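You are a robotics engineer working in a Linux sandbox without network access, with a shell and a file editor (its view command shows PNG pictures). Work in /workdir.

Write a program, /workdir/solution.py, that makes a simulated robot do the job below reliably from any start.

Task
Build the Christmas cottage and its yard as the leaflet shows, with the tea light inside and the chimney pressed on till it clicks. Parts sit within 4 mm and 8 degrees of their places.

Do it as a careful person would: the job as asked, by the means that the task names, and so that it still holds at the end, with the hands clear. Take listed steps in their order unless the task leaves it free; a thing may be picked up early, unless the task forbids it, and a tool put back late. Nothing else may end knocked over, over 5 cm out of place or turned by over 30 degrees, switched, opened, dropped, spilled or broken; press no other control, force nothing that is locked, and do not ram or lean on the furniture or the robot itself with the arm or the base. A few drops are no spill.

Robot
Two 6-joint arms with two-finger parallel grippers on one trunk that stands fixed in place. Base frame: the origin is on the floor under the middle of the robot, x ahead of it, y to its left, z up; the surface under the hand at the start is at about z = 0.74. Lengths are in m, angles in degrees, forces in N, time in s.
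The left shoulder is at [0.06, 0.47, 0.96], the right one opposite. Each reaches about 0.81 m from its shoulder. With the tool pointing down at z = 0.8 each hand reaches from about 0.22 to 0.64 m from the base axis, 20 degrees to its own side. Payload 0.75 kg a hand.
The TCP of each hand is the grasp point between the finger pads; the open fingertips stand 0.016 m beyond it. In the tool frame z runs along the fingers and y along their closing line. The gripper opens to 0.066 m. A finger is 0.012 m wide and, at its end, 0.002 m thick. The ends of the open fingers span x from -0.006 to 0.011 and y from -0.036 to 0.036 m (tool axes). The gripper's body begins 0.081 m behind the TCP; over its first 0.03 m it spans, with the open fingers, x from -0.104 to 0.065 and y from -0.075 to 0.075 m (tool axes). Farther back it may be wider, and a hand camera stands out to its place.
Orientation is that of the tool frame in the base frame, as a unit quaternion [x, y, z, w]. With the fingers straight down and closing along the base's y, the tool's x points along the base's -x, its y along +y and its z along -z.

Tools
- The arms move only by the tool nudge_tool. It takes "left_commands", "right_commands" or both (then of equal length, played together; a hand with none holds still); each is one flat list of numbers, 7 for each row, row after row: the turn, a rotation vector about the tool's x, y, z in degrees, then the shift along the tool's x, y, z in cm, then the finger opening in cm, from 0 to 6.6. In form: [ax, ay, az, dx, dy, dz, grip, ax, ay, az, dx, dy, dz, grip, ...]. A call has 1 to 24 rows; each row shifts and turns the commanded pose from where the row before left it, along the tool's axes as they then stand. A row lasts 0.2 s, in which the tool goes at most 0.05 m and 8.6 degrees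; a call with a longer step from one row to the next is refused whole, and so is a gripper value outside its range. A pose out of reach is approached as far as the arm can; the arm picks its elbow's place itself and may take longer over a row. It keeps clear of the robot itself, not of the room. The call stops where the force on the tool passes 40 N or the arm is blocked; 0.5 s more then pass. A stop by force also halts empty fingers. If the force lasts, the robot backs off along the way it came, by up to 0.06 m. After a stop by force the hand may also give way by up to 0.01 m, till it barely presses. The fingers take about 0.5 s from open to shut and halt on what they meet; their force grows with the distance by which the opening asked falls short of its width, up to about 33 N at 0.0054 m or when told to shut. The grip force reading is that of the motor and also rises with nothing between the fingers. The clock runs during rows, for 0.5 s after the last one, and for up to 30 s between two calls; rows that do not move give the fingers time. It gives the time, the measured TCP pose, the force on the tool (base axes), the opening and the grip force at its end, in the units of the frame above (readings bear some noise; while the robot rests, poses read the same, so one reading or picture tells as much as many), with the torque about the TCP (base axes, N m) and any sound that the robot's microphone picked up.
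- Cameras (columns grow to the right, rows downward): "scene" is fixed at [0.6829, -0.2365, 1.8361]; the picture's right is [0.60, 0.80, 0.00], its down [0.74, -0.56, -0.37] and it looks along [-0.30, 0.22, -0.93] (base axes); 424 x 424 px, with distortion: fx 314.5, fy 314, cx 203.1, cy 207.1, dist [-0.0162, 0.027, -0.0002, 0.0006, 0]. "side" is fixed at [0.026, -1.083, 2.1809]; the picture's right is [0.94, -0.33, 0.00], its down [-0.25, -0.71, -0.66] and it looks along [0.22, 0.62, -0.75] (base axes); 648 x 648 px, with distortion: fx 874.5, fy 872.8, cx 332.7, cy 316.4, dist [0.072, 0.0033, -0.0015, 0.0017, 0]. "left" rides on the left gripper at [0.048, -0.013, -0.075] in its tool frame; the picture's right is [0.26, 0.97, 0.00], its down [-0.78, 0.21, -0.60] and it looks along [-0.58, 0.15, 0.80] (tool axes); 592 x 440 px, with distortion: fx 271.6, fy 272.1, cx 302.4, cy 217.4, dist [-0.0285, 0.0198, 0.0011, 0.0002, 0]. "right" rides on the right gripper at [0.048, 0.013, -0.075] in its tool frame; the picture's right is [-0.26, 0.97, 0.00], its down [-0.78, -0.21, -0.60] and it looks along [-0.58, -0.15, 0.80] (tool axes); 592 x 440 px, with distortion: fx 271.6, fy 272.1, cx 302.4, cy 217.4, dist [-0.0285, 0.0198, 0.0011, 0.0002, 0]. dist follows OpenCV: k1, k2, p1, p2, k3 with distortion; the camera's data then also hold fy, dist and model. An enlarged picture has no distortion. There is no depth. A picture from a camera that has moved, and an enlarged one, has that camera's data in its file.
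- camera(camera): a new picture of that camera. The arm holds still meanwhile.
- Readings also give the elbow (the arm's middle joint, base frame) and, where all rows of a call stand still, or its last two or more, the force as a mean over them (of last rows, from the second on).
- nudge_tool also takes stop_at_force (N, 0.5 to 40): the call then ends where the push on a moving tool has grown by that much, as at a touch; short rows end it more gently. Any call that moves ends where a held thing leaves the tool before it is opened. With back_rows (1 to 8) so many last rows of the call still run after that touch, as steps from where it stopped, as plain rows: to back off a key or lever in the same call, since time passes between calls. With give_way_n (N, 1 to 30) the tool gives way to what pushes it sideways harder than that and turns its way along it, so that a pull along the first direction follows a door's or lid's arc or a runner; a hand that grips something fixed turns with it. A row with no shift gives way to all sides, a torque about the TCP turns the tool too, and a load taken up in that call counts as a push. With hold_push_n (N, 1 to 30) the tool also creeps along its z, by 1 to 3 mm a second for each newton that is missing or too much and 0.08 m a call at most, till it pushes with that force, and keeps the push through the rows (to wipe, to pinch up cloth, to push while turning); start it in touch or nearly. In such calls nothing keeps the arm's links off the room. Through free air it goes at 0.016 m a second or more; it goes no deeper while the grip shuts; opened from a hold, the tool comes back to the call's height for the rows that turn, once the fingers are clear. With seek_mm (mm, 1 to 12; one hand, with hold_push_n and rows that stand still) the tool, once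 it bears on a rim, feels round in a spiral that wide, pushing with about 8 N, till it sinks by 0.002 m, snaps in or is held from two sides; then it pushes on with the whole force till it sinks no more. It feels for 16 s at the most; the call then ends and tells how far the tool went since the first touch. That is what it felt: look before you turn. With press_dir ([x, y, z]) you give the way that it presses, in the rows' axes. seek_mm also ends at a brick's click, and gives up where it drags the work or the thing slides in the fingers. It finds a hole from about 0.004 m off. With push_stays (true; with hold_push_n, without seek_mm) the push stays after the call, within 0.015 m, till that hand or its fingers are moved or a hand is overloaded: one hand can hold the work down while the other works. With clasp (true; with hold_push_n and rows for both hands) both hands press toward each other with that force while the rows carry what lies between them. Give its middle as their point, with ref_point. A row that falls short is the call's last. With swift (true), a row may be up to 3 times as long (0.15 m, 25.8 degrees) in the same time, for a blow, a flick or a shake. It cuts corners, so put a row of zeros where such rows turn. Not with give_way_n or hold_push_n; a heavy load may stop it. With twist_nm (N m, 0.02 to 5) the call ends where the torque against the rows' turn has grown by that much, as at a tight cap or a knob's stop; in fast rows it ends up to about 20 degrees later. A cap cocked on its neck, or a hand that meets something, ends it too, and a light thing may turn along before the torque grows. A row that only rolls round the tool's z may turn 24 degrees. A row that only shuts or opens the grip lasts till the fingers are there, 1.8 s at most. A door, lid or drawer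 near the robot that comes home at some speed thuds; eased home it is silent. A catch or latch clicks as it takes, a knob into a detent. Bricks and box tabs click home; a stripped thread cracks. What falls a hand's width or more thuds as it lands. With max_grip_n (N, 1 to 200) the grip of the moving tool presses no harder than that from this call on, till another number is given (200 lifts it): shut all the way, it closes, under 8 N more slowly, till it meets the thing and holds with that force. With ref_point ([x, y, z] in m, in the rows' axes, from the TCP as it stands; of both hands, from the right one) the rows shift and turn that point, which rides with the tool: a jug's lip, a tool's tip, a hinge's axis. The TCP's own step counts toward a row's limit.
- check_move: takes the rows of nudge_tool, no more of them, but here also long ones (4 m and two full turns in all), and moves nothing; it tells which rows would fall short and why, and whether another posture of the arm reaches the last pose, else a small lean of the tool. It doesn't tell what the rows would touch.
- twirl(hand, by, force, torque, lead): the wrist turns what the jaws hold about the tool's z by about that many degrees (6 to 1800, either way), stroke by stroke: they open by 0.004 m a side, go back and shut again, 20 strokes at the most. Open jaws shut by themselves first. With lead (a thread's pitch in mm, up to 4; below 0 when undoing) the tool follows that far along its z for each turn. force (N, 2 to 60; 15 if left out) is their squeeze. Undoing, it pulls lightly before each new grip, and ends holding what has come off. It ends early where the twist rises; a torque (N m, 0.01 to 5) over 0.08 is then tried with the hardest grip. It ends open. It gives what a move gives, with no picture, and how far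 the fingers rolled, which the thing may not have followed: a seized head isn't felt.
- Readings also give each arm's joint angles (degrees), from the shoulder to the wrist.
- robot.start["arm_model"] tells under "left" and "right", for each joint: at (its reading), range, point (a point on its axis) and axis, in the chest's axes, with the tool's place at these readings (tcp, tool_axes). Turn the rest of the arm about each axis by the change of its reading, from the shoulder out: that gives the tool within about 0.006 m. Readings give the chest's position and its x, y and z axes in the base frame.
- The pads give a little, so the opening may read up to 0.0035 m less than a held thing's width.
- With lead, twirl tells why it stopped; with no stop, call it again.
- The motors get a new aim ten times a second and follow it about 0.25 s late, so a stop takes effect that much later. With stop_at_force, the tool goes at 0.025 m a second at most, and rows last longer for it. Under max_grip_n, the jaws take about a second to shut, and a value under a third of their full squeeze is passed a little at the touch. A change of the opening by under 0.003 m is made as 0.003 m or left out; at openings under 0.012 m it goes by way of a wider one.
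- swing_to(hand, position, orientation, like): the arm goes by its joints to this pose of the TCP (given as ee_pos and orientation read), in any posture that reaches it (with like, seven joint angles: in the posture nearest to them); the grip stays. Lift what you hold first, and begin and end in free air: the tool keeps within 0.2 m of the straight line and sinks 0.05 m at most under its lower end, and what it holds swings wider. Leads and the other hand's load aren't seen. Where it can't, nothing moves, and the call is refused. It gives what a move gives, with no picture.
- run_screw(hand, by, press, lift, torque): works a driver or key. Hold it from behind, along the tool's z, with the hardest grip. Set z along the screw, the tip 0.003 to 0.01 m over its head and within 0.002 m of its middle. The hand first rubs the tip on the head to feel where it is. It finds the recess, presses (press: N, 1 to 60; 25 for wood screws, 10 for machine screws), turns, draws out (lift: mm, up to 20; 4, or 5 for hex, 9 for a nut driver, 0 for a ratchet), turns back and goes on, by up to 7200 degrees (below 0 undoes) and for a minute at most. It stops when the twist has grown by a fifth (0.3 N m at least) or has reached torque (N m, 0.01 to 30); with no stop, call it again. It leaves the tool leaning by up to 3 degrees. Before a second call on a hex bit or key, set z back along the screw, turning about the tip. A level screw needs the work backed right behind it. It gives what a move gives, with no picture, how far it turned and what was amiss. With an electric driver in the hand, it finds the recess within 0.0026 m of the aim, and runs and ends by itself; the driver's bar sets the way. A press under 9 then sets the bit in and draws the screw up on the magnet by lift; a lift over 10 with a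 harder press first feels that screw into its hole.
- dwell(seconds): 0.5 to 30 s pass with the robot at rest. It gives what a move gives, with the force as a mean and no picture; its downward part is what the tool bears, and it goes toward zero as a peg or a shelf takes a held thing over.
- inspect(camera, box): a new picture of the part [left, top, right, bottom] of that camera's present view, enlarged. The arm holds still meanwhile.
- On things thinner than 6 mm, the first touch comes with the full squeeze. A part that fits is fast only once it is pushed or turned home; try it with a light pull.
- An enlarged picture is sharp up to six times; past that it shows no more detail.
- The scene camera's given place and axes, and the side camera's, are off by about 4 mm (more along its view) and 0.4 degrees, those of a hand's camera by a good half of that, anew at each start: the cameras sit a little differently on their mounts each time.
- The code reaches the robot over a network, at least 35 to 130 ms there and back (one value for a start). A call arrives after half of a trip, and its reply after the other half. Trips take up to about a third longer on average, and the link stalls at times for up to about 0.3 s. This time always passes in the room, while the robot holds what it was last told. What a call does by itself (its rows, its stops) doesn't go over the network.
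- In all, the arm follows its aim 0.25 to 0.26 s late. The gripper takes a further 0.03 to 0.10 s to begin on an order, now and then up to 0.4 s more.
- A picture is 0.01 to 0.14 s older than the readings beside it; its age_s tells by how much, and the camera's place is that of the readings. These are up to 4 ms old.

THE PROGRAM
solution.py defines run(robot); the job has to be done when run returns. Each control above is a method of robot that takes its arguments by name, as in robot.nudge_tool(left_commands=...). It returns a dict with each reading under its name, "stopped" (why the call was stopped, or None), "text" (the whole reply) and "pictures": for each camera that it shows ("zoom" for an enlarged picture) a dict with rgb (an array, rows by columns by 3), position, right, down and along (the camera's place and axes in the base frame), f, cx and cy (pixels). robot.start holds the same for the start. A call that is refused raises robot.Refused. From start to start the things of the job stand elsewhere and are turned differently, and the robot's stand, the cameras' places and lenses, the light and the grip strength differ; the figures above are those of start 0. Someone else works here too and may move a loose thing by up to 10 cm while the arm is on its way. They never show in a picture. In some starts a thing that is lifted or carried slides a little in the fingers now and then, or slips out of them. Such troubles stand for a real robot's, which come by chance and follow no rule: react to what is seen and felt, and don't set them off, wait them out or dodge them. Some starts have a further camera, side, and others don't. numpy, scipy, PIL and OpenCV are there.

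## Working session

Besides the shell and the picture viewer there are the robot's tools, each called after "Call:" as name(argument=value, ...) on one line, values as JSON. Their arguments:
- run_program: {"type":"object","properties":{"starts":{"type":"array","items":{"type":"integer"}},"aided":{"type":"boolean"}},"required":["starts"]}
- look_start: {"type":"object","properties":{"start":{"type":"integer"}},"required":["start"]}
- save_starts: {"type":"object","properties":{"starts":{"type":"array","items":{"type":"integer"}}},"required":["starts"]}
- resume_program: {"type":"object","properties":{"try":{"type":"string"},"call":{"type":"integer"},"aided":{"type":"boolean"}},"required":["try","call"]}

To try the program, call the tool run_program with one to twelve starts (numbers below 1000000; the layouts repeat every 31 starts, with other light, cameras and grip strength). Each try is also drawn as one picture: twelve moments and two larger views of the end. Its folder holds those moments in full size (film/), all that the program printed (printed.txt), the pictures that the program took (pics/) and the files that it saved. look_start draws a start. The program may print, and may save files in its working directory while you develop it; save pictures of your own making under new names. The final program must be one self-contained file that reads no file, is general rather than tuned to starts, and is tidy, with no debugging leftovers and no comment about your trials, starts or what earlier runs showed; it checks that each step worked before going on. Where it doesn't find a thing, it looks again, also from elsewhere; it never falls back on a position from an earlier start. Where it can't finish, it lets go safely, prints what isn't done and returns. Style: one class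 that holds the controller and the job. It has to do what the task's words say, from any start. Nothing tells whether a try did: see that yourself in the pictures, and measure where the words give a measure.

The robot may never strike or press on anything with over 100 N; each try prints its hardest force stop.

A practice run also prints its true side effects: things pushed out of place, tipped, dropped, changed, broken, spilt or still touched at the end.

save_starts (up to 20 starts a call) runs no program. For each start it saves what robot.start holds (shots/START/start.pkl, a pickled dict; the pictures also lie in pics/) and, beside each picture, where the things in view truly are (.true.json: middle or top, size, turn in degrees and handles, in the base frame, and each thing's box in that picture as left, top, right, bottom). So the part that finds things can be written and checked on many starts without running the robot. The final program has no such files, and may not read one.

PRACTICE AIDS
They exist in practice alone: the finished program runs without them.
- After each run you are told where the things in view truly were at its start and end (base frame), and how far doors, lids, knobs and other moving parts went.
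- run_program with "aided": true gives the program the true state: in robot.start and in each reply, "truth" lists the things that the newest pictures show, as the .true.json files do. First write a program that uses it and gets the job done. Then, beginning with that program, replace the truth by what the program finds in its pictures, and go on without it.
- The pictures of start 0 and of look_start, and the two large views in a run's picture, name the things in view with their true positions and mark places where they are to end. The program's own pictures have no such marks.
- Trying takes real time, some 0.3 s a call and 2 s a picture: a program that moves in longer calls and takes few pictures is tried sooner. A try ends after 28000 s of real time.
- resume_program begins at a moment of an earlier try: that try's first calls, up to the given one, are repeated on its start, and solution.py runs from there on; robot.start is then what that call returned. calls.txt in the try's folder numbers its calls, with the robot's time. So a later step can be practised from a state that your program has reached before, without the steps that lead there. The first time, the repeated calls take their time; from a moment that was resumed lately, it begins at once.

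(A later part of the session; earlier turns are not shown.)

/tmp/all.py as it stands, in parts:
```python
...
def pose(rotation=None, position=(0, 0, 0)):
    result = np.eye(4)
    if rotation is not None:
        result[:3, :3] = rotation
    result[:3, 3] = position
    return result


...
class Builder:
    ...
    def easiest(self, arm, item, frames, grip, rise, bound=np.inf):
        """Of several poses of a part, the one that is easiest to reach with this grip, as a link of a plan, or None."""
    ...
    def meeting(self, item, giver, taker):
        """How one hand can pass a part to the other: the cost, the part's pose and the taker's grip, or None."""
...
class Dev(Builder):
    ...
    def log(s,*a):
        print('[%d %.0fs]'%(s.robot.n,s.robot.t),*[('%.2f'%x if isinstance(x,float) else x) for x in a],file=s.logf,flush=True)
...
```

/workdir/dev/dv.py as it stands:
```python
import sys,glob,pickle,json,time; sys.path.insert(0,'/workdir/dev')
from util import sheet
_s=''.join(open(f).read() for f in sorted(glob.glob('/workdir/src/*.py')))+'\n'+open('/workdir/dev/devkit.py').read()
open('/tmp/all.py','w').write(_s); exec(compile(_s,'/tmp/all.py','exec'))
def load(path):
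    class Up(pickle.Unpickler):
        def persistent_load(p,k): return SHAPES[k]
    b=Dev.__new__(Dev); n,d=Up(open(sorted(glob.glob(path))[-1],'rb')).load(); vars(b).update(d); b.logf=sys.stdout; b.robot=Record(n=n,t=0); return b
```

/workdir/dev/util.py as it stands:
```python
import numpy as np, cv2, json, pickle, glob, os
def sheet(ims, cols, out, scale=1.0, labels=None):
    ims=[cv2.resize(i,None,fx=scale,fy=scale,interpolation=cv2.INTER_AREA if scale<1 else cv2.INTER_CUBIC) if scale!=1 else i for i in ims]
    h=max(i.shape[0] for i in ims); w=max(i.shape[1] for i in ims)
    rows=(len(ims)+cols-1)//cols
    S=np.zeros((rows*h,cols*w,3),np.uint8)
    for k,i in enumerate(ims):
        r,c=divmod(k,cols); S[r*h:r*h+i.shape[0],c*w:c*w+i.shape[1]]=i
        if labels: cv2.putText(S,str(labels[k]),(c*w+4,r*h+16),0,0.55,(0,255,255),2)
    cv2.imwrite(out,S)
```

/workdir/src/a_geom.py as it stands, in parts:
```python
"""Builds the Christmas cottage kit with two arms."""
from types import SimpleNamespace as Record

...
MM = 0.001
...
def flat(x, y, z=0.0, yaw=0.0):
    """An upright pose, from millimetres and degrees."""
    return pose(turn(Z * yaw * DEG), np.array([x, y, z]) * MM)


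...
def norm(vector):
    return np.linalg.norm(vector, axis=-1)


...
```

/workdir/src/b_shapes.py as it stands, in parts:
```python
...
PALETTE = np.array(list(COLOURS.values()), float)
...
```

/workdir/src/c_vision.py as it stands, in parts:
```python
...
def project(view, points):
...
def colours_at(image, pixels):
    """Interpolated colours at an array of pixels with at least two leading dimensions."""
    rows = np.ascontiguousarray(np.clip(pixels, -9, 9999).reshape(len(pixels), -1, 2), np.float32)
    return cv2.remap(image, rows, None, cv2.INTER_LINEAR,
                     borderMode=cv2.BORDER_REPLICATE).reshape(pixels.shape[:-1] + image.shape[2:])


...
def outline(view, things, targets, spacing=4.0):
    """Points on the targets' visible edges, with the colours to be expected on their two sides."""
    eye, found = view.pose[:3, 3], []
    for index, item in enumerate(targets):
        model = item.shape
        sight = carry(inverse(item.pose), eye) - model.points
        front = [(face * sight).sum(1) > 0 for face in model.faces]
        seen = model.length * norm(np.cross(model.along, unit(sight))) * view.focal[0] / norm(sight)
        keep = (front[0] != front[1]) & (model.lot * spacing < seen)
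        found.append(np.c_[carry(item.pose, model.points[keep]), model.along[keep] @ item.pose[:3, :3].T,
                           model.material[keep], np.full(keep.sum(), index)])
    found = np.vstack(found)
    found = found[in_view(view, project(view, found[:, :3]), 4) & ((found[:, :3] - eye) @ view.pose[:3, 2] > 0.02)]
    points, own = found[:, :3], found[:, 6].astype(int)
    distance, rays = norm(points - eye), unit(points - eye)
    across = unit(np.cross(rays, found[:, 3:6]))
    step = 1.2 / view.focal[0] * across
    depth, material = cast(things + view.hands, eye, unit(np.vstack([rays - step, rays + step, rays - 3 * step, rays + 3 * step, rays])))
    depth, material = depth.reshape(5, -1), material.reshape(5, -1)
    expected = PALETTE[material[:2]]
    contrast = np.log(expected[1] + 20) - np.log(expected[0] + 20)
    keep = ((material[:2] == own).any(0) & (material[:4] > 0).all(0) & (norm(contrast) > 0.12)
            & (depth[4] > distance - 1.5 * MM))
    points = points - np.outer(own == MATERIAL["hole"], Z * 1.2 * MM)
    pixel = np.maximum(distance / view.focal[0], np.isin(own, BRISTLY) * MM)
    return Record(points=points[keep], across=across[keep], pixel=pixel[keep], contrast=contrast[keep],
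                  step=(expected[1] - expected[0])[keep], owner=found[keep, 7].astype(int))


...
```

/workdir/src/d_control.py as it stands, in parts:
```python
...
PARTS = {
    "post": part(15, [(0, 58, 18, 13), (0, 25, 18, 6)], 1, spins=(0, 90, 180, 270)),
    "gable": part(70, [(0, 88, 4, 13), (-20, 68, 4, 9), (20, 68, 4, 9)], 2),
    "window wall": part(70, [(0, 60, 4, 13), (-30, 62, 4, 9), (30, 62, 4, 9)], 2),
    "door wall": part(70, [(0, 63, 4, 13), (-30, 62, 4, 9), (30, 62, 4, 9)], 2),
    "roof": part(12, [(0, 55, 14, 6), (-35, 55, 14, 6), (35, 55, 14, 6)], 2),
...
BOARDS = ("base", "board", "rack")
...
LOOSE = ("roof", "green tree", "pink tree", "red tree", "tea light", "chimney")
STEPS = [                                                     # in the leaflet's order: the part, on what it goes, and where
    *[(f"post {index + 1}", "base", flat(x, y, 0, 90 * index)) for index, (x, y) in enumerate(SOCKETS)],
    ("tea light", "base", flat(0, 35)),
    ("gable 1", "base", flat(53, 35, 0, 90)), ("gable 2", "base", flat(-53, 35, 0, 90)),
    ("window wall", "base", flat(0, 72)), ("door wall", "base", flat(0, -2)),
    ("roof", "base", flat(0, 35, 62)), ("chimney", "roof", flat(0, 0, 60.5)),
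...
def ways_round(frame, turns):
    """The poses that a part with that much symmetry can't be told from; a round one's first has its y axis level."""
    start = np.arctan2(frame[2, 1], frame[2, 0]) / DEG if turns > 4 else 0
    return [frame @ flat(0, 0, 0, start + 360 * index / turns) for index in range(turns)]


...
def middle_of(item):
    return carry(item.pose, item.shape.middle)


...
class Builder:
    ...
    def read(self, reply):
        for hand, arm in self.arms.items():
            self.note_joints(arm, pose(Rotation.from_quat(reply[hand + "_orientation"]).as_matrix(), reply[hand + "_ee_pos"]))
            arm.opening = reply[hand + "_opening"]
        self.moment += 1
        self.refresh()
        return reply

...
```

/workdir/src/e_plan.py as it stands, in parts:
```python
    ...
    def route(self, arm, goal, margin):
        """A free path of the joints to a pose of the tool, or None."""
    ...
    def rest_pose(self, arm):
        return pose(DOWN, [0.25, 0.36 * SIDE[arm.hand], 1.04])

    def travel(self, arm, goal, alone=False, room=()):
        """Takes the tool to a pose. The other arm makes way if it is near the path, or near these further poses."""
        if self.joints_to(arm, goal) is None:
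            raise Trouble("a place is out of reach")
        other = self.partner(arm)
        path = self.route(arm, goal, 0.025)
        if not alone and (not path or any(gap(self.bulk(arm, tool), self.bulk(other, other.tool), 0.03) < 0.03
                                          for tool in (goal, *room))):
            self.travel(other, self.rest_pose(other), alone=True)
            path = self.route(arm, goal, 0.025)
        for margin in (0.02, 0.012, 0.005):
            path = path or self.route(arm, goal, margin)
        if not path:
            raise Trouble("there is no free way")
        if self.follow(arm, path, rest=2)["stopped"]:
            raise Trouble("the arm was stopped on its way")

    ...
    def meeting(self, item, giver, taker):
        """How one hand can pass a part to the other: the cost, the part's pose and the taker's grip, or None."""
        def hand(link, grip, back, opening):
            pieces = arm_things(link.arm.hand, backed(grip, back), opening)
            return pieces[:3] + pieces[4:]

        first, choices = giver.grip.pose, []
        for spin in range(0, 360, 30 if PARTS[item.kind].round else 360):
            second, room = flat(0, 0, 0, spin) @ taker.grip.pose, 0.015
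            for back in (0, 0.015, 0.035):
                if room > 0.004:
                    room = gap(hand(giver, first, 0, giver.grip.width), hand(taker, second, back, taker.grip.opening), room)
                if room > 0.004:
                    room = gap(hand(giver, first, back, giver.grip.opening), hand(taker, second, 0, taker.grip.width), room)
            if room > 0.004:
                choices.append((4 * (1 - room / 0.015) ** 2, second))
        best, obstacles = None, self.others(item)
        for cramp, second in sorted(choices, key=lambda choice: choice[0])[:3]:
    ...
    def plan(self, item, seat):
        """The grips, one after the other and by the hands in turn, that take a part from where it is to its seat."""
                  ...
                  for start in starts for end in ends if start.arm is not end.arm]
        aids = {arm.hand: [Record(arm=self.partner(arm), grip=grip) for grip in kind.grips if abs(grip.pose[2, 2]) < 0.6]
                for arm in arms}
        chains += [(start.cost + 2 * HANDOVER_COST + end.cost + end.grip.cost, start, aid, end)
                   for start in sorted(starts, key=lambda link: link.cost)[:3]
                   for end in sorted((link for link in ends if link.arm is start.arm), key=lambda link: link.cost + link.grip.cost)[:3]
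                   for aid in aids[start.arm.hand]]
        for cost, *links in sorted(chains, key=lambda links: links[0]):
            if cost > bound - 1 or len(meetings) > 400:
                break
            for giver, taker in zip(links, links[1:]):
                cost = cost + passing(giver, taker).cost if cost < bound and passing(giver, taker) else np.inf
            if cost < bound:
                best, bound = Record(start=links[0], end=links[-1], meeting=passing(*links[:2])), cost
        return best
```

View /workdir/start0/pics/000_side.png

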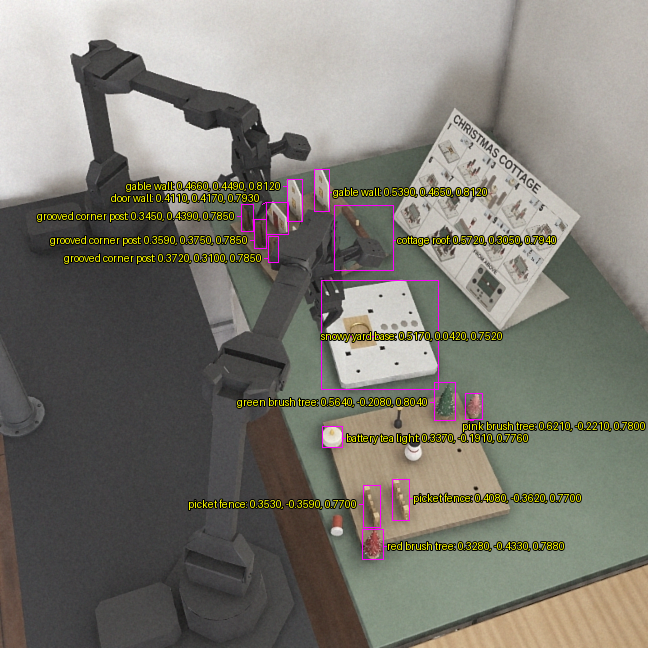

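```bash
cd /workdir && export OMP_NUM_THREADS=1 OPENBLAS_NUM_THREADS=1 && cat > dev/pl.py <<'E'
from dv import *
def why(b,name,parent,spot):
    it=b.things[name]; kind=PARTS[it.kind]; seat=b.things[parent].pose@spot
    print(name,middle_of(it)*1e3,'axis',it.pose[:3,2],'seat',seat[:3,3]*1e3)
    for arm in b.arms.values():
        for what,frames,rise in (('take',ways_round(it.pose,kind.turns if kind.round else 1),.04),('set',ways_round(seat,kind.turns),kind.entry+.02)):
            r=[(l.cost,np.degrees(np.arctan2(-g.pose[2,0],-g.pose[2,2])),g.rank) for g in kind.grips for l in [b.easiest(arm,it,frames,g,rise,12)] if l]
            print(' ',arm.hand,what,len(r),[('%.1f %d r%d'%x) for x in sorted(r)[:8]])
if __name__=='__main__':
    b=load(sys.argv[1]); 
    for n,p,s in STEPS:
        if n==sys.argv[2]: why(b,n,p,s)
    for t in b.things.values(): 
        if t.name in LOOSE+BOARDS: print(t.name,middle_of(t)*1e3,t.pose[:3,2],t.sure)
E
cd dev; python pl.py ../runs/022_start0/cp_failfence2_169.pkl "fence 2"; python pl.py ../runs/022_start0/cp_failchimney_355.pkl chimney
```

```text
fence 2 [ 352.03 -360.17  770.17] axis [-0. -0.  1.] seat [465.05  86.96 760.02]
  left take 0 []
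  left set 40 ['0.0 0 r2', '0.0 0 r1', '0.0 0 r2', '0.0 0 r1', '0.0 0 r0', '0.0 0 r0', '0.0 10 r1', '0.0 10 r2']
  right take 36 ['0.0 0 r1', '0.0 0 r1', '0.0 0 r2', '0.0 0 r0', '0.0 -10 r1', '0.0 10 r0', '0.0 10 r1', '0.0 10 r2']
  right set 0 []
base [372.44  40.23 752.51] [ 0. -0.  1.] True
board [ 462.5  -293.38  749.2 ] [-0.  0.  1.] True
rack [474.9  362.19 748.73] [ 0. -0.  1.] True
roof [571.93 303.71 793.81] [0. 0. 1.] False
green tree [ 562.14 -209.34  804.43] [0. 0. 1.] False
pink tree [ 621.73 -223.74  780.  ] [0. 0. 1.] False
red tree [ 326.63 -434.66  788.5 ] [0. 0. 1.] False
tea light [ 334.15 -192.94  775.93] [0. 0. 1.] False
chimney [ 285.89 -362.39  749.93] [-0.46 -0.89  0.1 ] False
chimney [ 285.69 -362.66  750.41] axis [-0.38 -0.92  0.09] seat [573.25 301.51 817.73]
  left take 0 []
  left set 34 ['0.0 0 r0', '0.0 -10 r0', '0.0 10 r0', '0.0 0 r1', '0.0 0 r2', '0.0 -10 r1', '0.0 10 r1', '0.0 10 r2']
  right take 14 ['0.5 -90 r1', '0.5 90 r1', '0.8 -105 r1', '1.2 105 r1', '1.4 -105 r0', '1.6 -75 r1', '1.6 75 r1', '1.8 -59 r1']
  right set 0 []
base [371.65  37.52 752.59] [ 0. -0.  1.] True
board [ 461.57 -295.36  749.18] [-0.  0.  1.] True
rack [475.15 360.57 748.79] [ 0. -0.  1.] True
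roof [573.2  301.63 792.98] [ 0. -0.  1.] True
green tree [296.22 -57.28 806.29] [-0.02  0.02  1.  ] True
pink tree [378.7  -63.96 788.33] [-0.  0.  1.] True
red tree [330.34 148.45 795.51] [0.   0.02 1.  ] True
tea light [ 334.15 -192.94  775.93] [0. 0. 1.] False
chimney [ 285.69 -362.66  750.41] [-0.38 -0.92  0.09] True
```

```bash
cd /workdir/dev && export OMP_NUM_THREADS=1 OPENBLAS_NUM_THREADS=1 && cat > pl2.py <<'E'
from dv import *
b=load(sys.argv[1]); name=sys.argv[2]
it=b.things[name]; kind=PARTS[it.kind]
L,R=b.arms['left'],b.arms['right']
tl=lambda g:'%d/r%d/x%+.0f'%(np.degrees(np.arctan2(-g.pose[2,0],-g.pose[2,2])),g.rank,g.pose[0,2]*10)
n=0;t=time.time();ok=[]
gs=[g for g in kind.grips if g.cost<7]
for g in gs:
    for h in gs:
        m=b.meeting(it,Record(arm=R,grip=g),Record(arm=L,grip=h)); n+=1
        if m: ok.append((m.cost+g.cost+h.cost,tl(g),tl(h),m.cost))
print(n,len(ok),time.time()-t)
for o in sorted(ok)[:25]: print(o)
E
python pl2.py ../runs/022_start0/cp_failfence2_169.pkl "fence 2"
```

```text
6724 376 79.17704367637634
(3.4693877551020407, '45/r2/x-7', '45/r1/x+7', 0.0)
(np.float64(3.4772714454292553), '45/r1/x+7', '45/r2/x-7', np.float64(0.007883690327214801))
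(3.7346938775510203, '-20/r2/x-3', '45/r1/x+7', 0.0)
(3.7346938775510203, '45/r2/x-7', '-20/r1/x+3', 0.0)
(np.float64(3.742577567878235), '-20/r1/x+3', '45/r2/x-7', np.float64(0.007883690327214801))
(np.float64(3.7710405101340676), '45/r1/x+7', '-20/r2/x-3', np.float64(0.036346632583047024))
(3.8367346938775513, '0/r1/x+0', '59/r2/x-9', 0.0)
(3.8367346938775513, '0/r2/x+0', '59/r1/x+9', 0.0)
(3.8367346938775513, '29/r2/x-5', '59/r1/x+9', 0.0)
(3.8367346938775513, '59/r1/x+9', '0/r2/x+0', 0.0)
(np.float64(3.839046103303037), '59/r2/x-9', '29/r1/x+5', np.float64(0.0023114094254858097))
(np.float64(3.8427302202994356), '59/r1/x+9', '29/r2/x-5', np.float64(0.0059955264218840764))
(np.float64(3.8439193230876465), '29/r1/x+5', '59/r2/x-9', np.float64(0.007184629210095171))
(np.float64(3.868434534592454), '59/r2/x-9', '0/r1/x+0', np.float64(0.03169984071490262))
(4.163265306122449, '-10/r2/x-2', '59/r1/x+9', 0.0)
(4.163265306122449, '59/r1/x+9', '-10/r2/x-2', 0.0)
(np.float64(4.163284868041117), '59/r2/x-9', '-10/r1/x+2', np.float64(1.9561918668598595e-05))
(np.float64(4.181663317985665), '-10/r1/x+2', '59/r2/x-9', np.float64(0.018398011863216074))
(4.387755102040817, '-29/r2/x-5', '45/r1/x+7', 0.0)
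(4.387755102040817, '45/r1/x+7', '-29/r2/x-5', 0.0)
(4.387755102040817, '45/r2/x-7', '-29/r1/x+5', 0.0)
(4.387755102040817, '45/r2/x-7', '59/r1/x+9', 0.0)
(4.387755102040817, '59/r2/x-9', '45/r1/x+7', 0.0)
(np.float64(4.394939731250911), '45/r1/x+7', '59/r2/x-9', np.float64(0.007184629210095171))
(np.float64(4.395638792368031), '-29/r1/x+5', '45/r2/x-7', np.float64(0.007883690327214801))
```

```bash
cd /workdir && export OMP_NUM_THREADS=1 && cat dev/lay.py | head -30; python dev/lay.py | cut -c1-220 | head -60; python - <<'E'
import sys; sys.path.insert(0,'dev')
from util import sheet
print(open('dev/util.py').read())
E
```

```text
from dv import *
def truth(s):
    d={}
    for f in glob.glob(f'/workdir/shots/{s}/pics/*.true.json'):
        for t in json.load(open(f))['things']: d[(t['name'],tuple(t['centre']))]=t
    return list(d.values())
if __name__=='__main__':
  ims=[]
  for s in range(16):
    im=np.full((330,620,3),255,np.uint8); P=lambda p:(int(310-p[1]*450),int(330-(p[0]-0.15)*450))
    def rect(F,w,h,c): cv2.polylines(im,[np.int32([P(q) for q in carry(F,np.array([[-w,-h,0],[w,-h,0],[w,h,0],[-w,h,0]])/2)])],True,c,1,cv2.LINE_AA)
    for h in SIDE:
        for r,c in((0.6,(200,200,200)),(0.7,(230,230,230))): cv2.circle(im,P(shoulder(h)),int(r*450),c,1)
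    for t in truth(s):
        F=pose(turn(Z*t['yaw']*DEG),t['centre']); n=t['name']
        if 'base' in n: rect(F,.26,.204,(200,0,0)); rect(F@flat(0,35),.124,.092,(200,0,0)); cv2.line(im,P(F[:3,3]),P((F@flat(0,-100))[:3,3]),(200,0,0))
        elif 'tree' in n or 'tea' in n:
            c=(0,150,0) if 'green' in n else (200,150,255) if 'pink' in n else (0,0,200) if 'red' in n else (0,180,220)
            cv2.circle(im,P(F[:3,3]),8,c,-1 if t['tilt']<5 else 2); cv2.putText(im,'%d/%d'%(t['tilt'],t['foot_top_z'][0]*1000-740),(P(F[:3,3])[0]+9,P(F[:3,3])[1]+4),0,0.35,c)
        else: rect(F,*t['size'][:2],(0,0,0))
        if 'door' in n: rect(F@flat(65,50),.27,.28,(80,120,160))
    f=sorted([t for t in truth(s) if 'fence' in t['name']],key=lambda t:t['centre'][0])
    if f: rect(pose(turn(Z*f[0]['yaw']*DEG),f[0]['centre'])@flat(-75,105),.27,.28,(80,120,160))
    ims.append(im)
  sheet(ims,3,'v/a.png',labels=range(16))
import numpy as np, cv2, json, pickle, glob, os
def sheet(ims, cols, out, scale=1.0, labels=None):
    ims=[cv2.resize(i,None,fx=scale,fy=scale,interpolation=cv2.INTER_AREA if scale<1 else cv2.INTER_CUBIC) if scale!=1 else i for i in ims]
    h=max(i.shape[0] for i in ims); w=max(i.shape[1] for i in ims)
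    rows=(len(ims)+cols-1)//cols
    S=np.zeros((rows*h,cols*w,3),np.uint8)
    for k,i in enumerate(ims):
        r,c=divmod(k,cols); S[r*h:r*h+i.shape[0],c*w:c*w+i.shape[1]]=i
        if labels: cv2.putText(S,str(labels[k]),(c*w+4,r*h+16),0,0.55,(0,255,255),2)
    cv2.imwrite(out,S)
```

View /workdir/v/a.png

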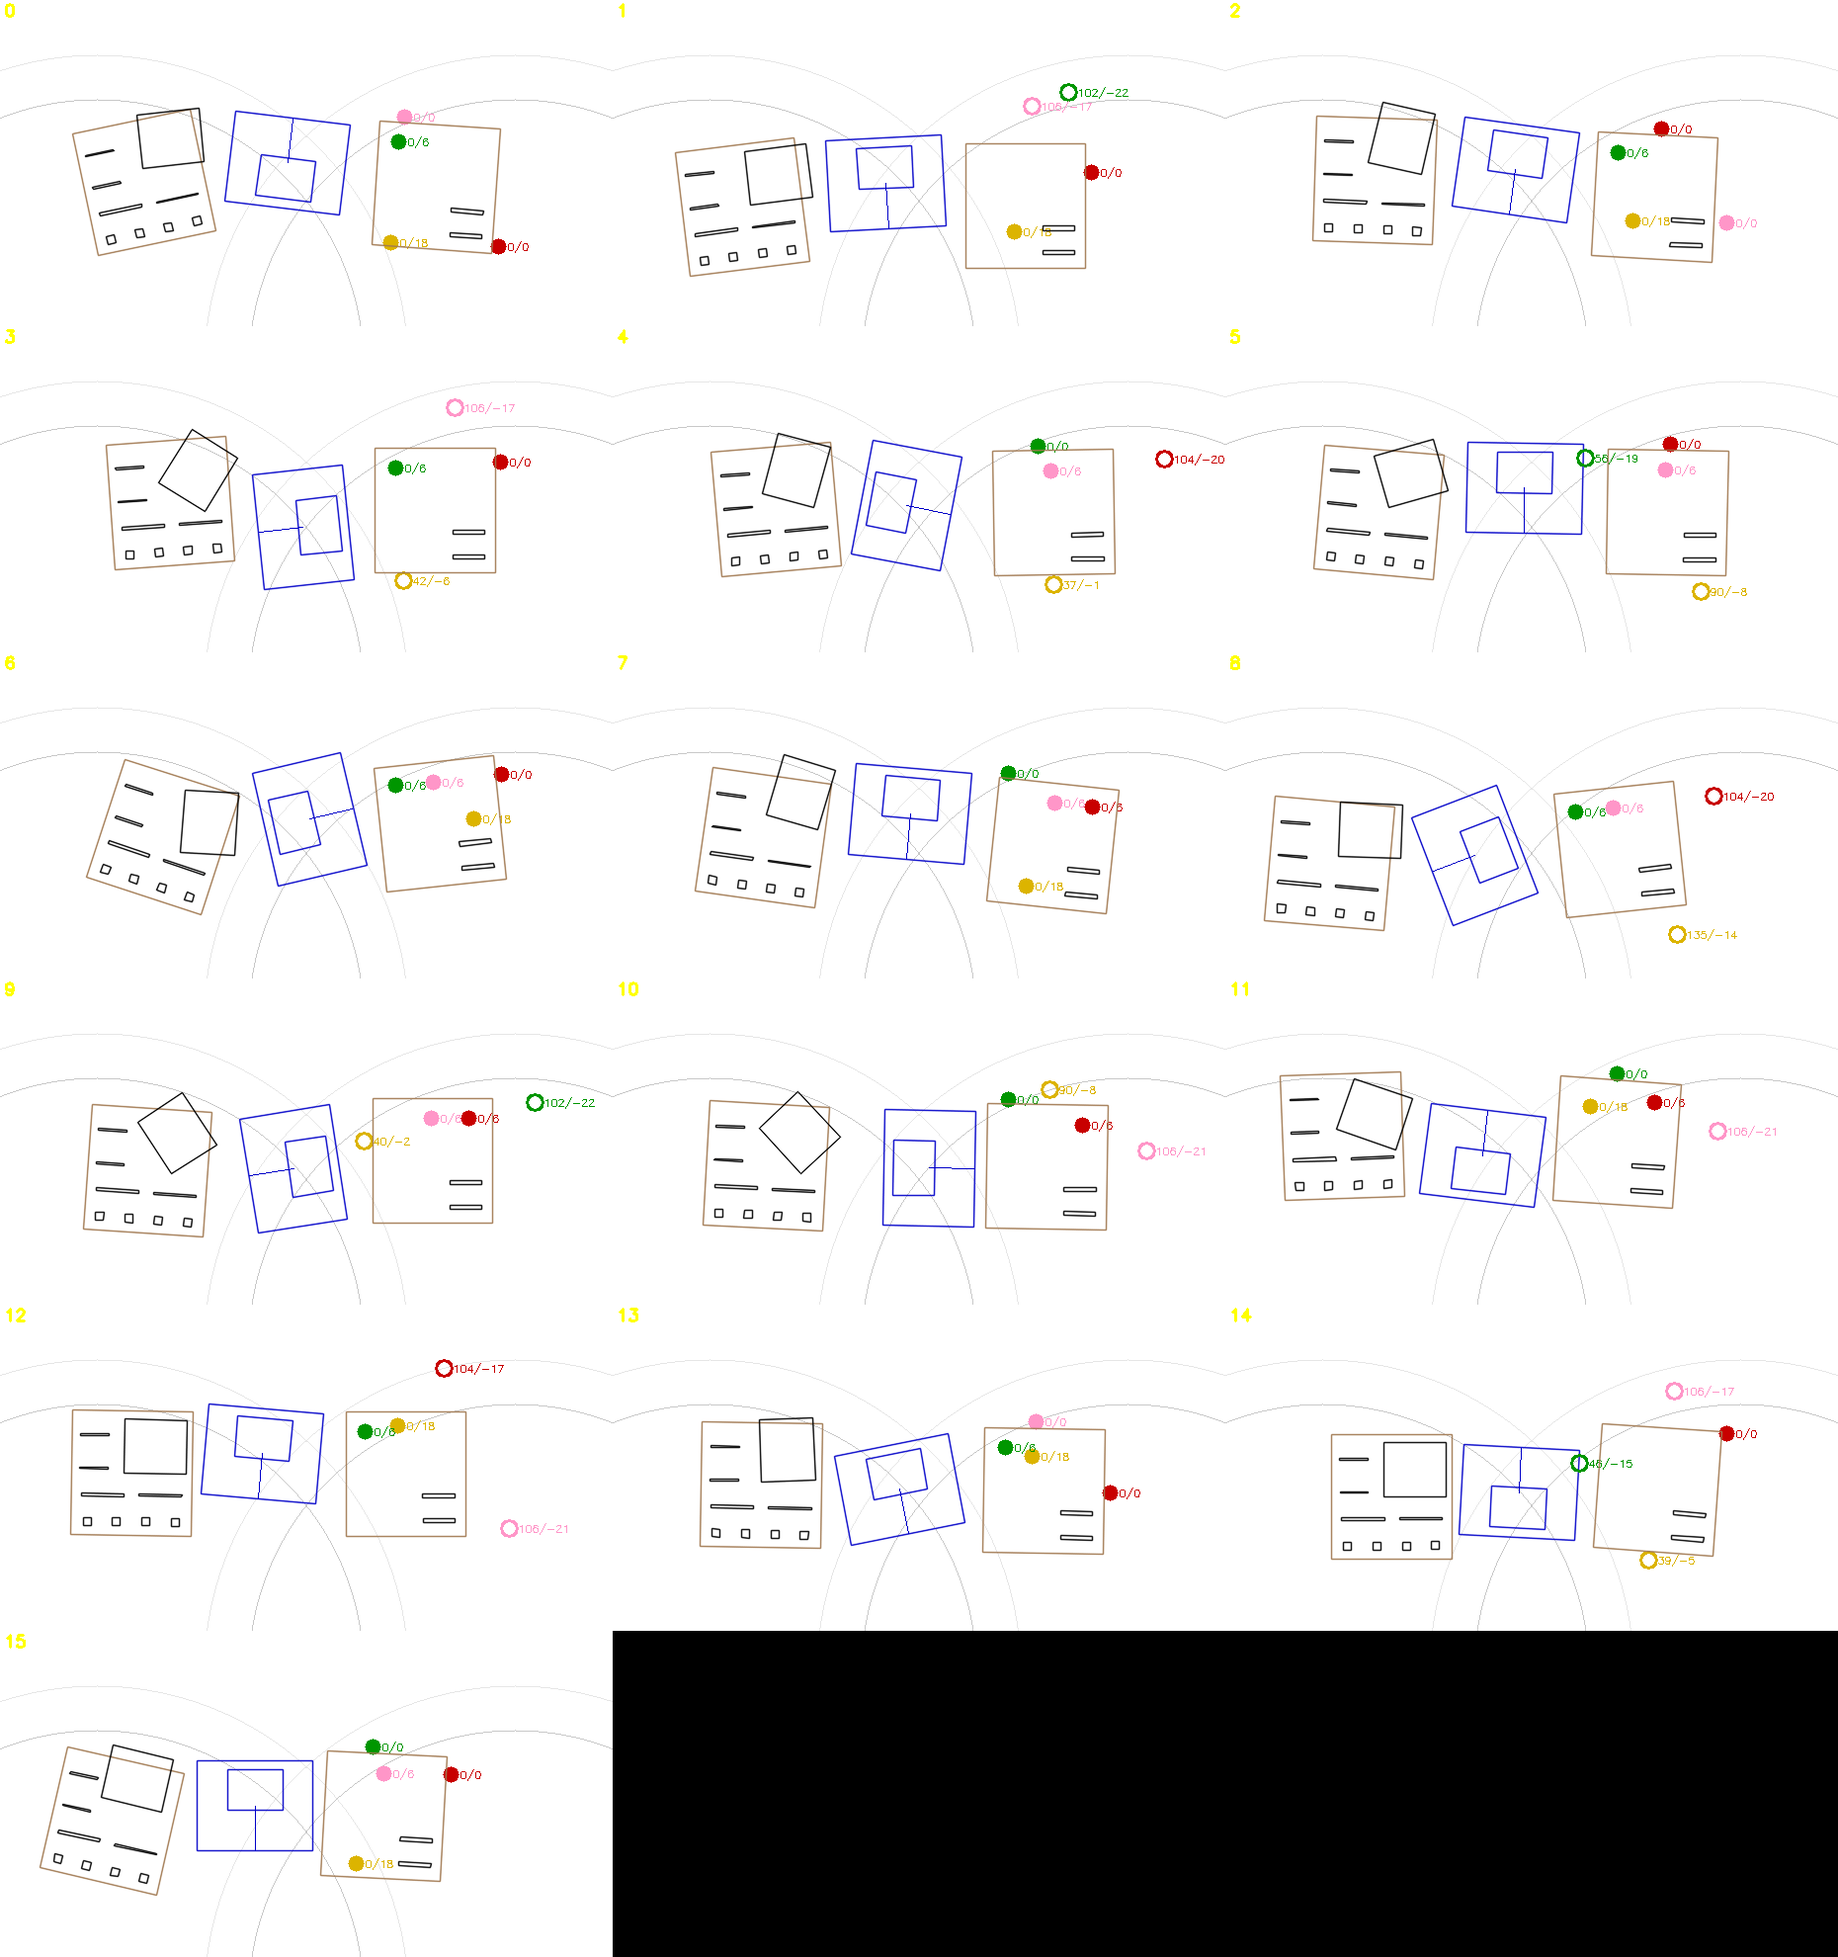

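```bash
cd /workdir && for d in runs/014_start* runs/015_start*; do echo $d $(stat -c %y $d/solution.py | cut -c12-19) $(stat -c %y $d/film.png | cut -c12-19); done; nproc; du -sh runs; df -h . | tail -1
```

```text
runs/014_start0 18:14:42 00:00:00
runs/014_start1 18:15:12 00:00:00
runs/014_start10 18:14:41 00:00:00
runs/014_start12 18:14:58 00:00:00
runs/014_start14 18:14:42 00:00:00
runs/014_start3 18:14:55 00:00:00
runs/014_start4 18:14:59 00:00:00
runs/014_start5 18:14:58 00:00:00
runs/014_start8 18:14:43 00:00:00
runs/014_start9 18:15:09 00:00:00
runs/015_start14 18:47:33 00:00:00
runs/015_start4 18:47:33 00:00:00
2
2.5G	runs
/dev/vda        252G  4.2G   77G   6% /
```

```bash
cd /workdir && python - <<'E'
def edit(p,*pairs):
    s=open(p).read()
    for a,b in pairs:
        assert s.count(a)==1,(p,a,s.count(a))
        s=s.replace(a,b)
    open(p,'w').write(s)
open('dev/ed.py','w').write('''def edit(p,*pairs):
    p='/workdir/'+p; s=open(p).read()
    for a,b in pairs:
        assert s.count(a)==1,(p,a[:70],s.count(a))
        s=s.replace(a,b)
    open(p,'w').write(s)
def between(p,start,end,new):
    p='/workdir/'+p; s=open(p).read(); i=s.index(start); j=s.index(end,i+1) if end else len(s)
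    open(p,'w').write(s[:i]+new+s[j:])
''')
edit('src/c_vision.py',('''    expected = PALETTE[material[:2]]
    contrast = np.log(expected[1] + 20) - np.log(expected[0] + 20)
    keep = ((material[:2] == own).any(0) & (material[:4] > 0).all(0) & (norm(contrast) > 0.12)
            & (depth[4] > distance - 1.5 * MM))
''','''    expected, unknown = PALETTE[material[:2]], material[:2] <= 0
    if unknown.any():
        expected[unknown] = colours_at(view.rgb, project(view, eye + rays + [-6 * step, 6 * step]))[unknown]
    contrast = np.log(expected[1] + 20) - np.log(expected[0] + 20)
    keep = ((material[:2] == own).any(0) & ((material[:4] > 0) | (depth[:4] > distance + 5 * MM)).all(0)
            & (norm(contrast) > 0.12 + 0.3 * unknown.any(0)) & (depth[4] > distance - 1.5 * MM))
'''))
edit('src/e_plan.py',('''            second, room = flat(0, 0, 0, spin) @ taker.grip.pose, 0.015
''','''            second = flat(0, 0, 0, spin) @ taker.grip.pose
            room = 0.015 * (first[:3, 2] @ second[:3, 2] < 0.55)
'''),('len(meetings) > 400','len(meetings) > 3000'),
('''            self.travel(other, self.rest_pose(other), alone=True)
            path = self.route(arm, goal, 0.025)
''','''            with suppress(Trouble):
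                self.travel(other, self.rest_pose(other), alone=True)
            path = self.route(arm, goal, 0.025)
'''))
edit('src/a_geom.py',('from types import','from contextlib import suppress\nfrom types import'))
E
cd dev; export OMP_NUM_THREADS=1 OPENBLAS_NUM_THREADS=1; cat > pl3.py <<'E'
from dv import *
b=load(sys.argv[1])
for n,p,s in STEPS:
    if n==sys.argv[2]: b.plan(b.things[n],b.things[p].pose@s)
E
python pl3.py ../runs/022_start0/cp_failfence2_169.pkl "fence 2"; python pl3.py ../runs/022_start0/cp_failchimney_355.pkl chimney; cat sv2.py
```

```text
[169 0s] PLAN fence 2 2.9s start right 45/r1 0.60 end left -20/r2 1.10 meet -20/r2 0.0
[355 0s] PLAN chimney 4.9s none
from sv import *
def survey(S):
    b,sc,H=begin(S); b.keep=False; shots=[sc]+H
    for name in BOARDS + LOOSE:
        item = b.add(name, name, NOWHERE, SEATED)
        for member, kind, place in STOCK.get(name, ()): b.add(member, kind, NOWHERE @ flat(*place), SEATED, item)
    b.measure_table(sc)
    for n in BOARDS: b.find_board(b.things[n],shots)
    for shot in shots: b.observe(shot, list(b.things.values()))
    b.measure_table(b.aimed(sc)); b.measure_leaflet(sc)
    for n in LOOSE[:-1]: b.spot(b.things[n],shots)
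    return b,shots
if __name__=='__main__':
  rows=[]
  for S in map(int,sys.argv[1:]):
    b,shots=survey(S); it=b.things['chimney']; o=b.options(it,shots); best=[]
    for p in o:
        if all(norm(p.pose[:3,3]-q.pose[:3,3])>.04 for q in best): best.append(p)
    print(S,b.fixed[0].shape.solids[0].low[:2],[((p.pose[:2,3]*1e3).round(),round(p.score*1e3,2),round(p.share,2)) for p in best[:3]])
    row=[]; b.dump('ss.pkl',(b.things,b.fixed,[[v for v in s.views] for s in shots]))
    for v in [v for s in shots for v in s.views[1:] or s.views]:
        c=project(v,carry(best[0].pose,it.shape.middle) if best else np.array([.5,-.37,.75]))
        if in_view(v,c): row.append(cv2.resize(cv2.getRectSubPix(v.rgb[...,::-1].astype(np.uint8),(60,60),tuple(c)),(180,180),interpolation=cv2.INTER_CUBIC))
    rows.append(np.hstack((row+[np.zeros((180,180,3),np.uint8)]*3)[:3]))
  cv2.imwrite('/workdir/v/t.png',np.vstack([np.hstack((rows+rows)[i:i+2]) for i in range(0,len(rows),2)]))
```

```bash
cd /workdir/dev && export OMP_NUM_THREADS=1 OPENBLAS_NUM_THREADS=1 && cat > pl2.py <<'E'
from dv import *
b=load(sys.argv[1]); L,R=b.arms['left'],b.arms['right']
tl=lambda g:'%d/r%d'%(round(np.degrees(np.arctan2(-g.pose[2,0],-g.pose[2,2]))),g.rank)
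for name in sys.argv[2:]:
  it=b.things[name]; kind=PARTS[it.kind]; print(name)
  for g in kind.grips:
    if round(np.degrees(np.arctan2(-g.pose[2,0],-g.pose[2,2]))) not in (45,-45,75,-75,90,-90,105,-105,135,-135): continue
    ok=[]
    for h in kind.grips:
        if h.cost>2.5: continue
        m=b.meeting(it,Record(arm=R,grip=g),Record(arm=L,grip=h))
        if m: ok.append((m.cost+h.cost,tl(h),m.cost))
    print(' ',tl(g),len(ok),['%s %.1f'%o[1:] for o in sorted(ok)[:4]])
E
python pl2.py ../runs/022_start0/cp_failchimney_355.pkl chimney "tea light" "pink tree"
```

```text
chimney
  45/r0 0 []
  45/r1 0 []
  45/r2 0 []
  -45/r0 0 []
  75/r0 0 []
  -45/r1 0 []
  75/r1 0 []
  -45/r2 0 []
  75/r2 0 []
  90/r0 0 []
  90/r1 0 []
  90/r2 0 []
  -75/r0 0 []
  105/r0 0 []
  -75/r1 0 []
  105/r1 0 []
  -75/r2 0 []
  105/r2 0 []
  -90/r0 0 []
  -90/r1 0 []
  -90/r2 0 []
  -105/r0 0 []
  135/r0 0 []
  -105/r1 0 []
  135/r1 0 []
  -105/r2 0 []
  135/r2 12 ['30/r0 0.7', '20/r0 1.0', '0/r0 0.9', '10/r0 1.3']
  -135/r0 0 []
  -135/r1 0 []
  -135/r2 9 ['30/r0 0.9', '20/r0 1.2', '0/r0 1.3', '10/r0 1.5']
tea light
  45/r0 0 []
  45/r1 0 []
  -45/r0 0 []
  75/r0 0 []
  -45/r1 0 []
  75/r1 0 []
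  90/r0 0 []
  90/r1 0 []
  -75/r0 0 []
  105/r0 4 ['0/r0 0.9', '10/r0 1.8', '-10/r0 1.6', '0/r1 1.6']
  -75/r1 0 []
  105/r1 6 ['0/r0 0.7', '10/r0 1.4', '-10/r0 1.1', '0/r1 1.2']
  -90/r0 1 ['0/r0 1.9']
  -90/r1 1 ['0/r0 1.5']
  -105/r0 4 ['0/r0 1.1', '10/r0 1.9', '-10/r0 1.9', '0/r1 1.7']
  135/r0 13 ['0/r0 0.3', '10/r0 0.5', '20/r0 0.9', '-10/r0 0.4']
  -105/r1 5 ['0/r0 0.9', '10/r0 1.7', '-10/r0 1.4', '0/r1 1.4']
  135/r1 14 ['10/r0 0.3', '0/r0 0.2', '20/r0 0.5', '-10/r0 0.3']
  -135/r0 12 ['0/r0 0.6', '10/r0 0.8', '20/r0 1.1', '-10/r0 0.6']
  -135/r1 14 ['10/r0 0.5', '0/r0 0.4', '20/r0 0.6', '-10/r0 0.4']
pink tree
  45/r0 0 []
  45/r1 0 []
  -45/r0 0 []
  75/r0 0 []
  -45/r1 0 []
  75/r1 6 ['30/r0 0.5', '20/r0 0.8', '45/r0 0.8', '-20/r0 0.9']
  90/r0 0 []
  90/r1 9 ['20/r0 0.1', '10/r0 0.1', '30/r0 0.3', '0/r0 0.3']
  -75/r0 0 []
  105/r0 0 []
  -75/r1 9 ['30/r0 0.6', '20/r0 0.9', '10/r0 1.1', '0/r0 1.2']
  105/r1 9 ['10/r0 0.0', '20/r0 0.1', '0/r0 0.0', '30/r0 0.1']
  -90/r0 0 []
  -90/r1 9 ['20/r0 0.1', '10/r0 0.2', '30/r0 0.3', '0/r0 0.4']
  -105/r0 0 []
  135/r0 0 []
  -105/r1 9 ['10/r0 0.0', '0/r0 0.0', '20/r0 0.2', '30/r0 0.2']
  135/r1 9 ['10/r0 0.1', '20/r0 0.1', '0/r0 0.0', '30/r0 0.0']
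  -135/r0 0 []
  -135/r1 9 ['10/r0 0.0', '20/r0 0.0', '30/r0 0.0', '0/r0 0.1']
```

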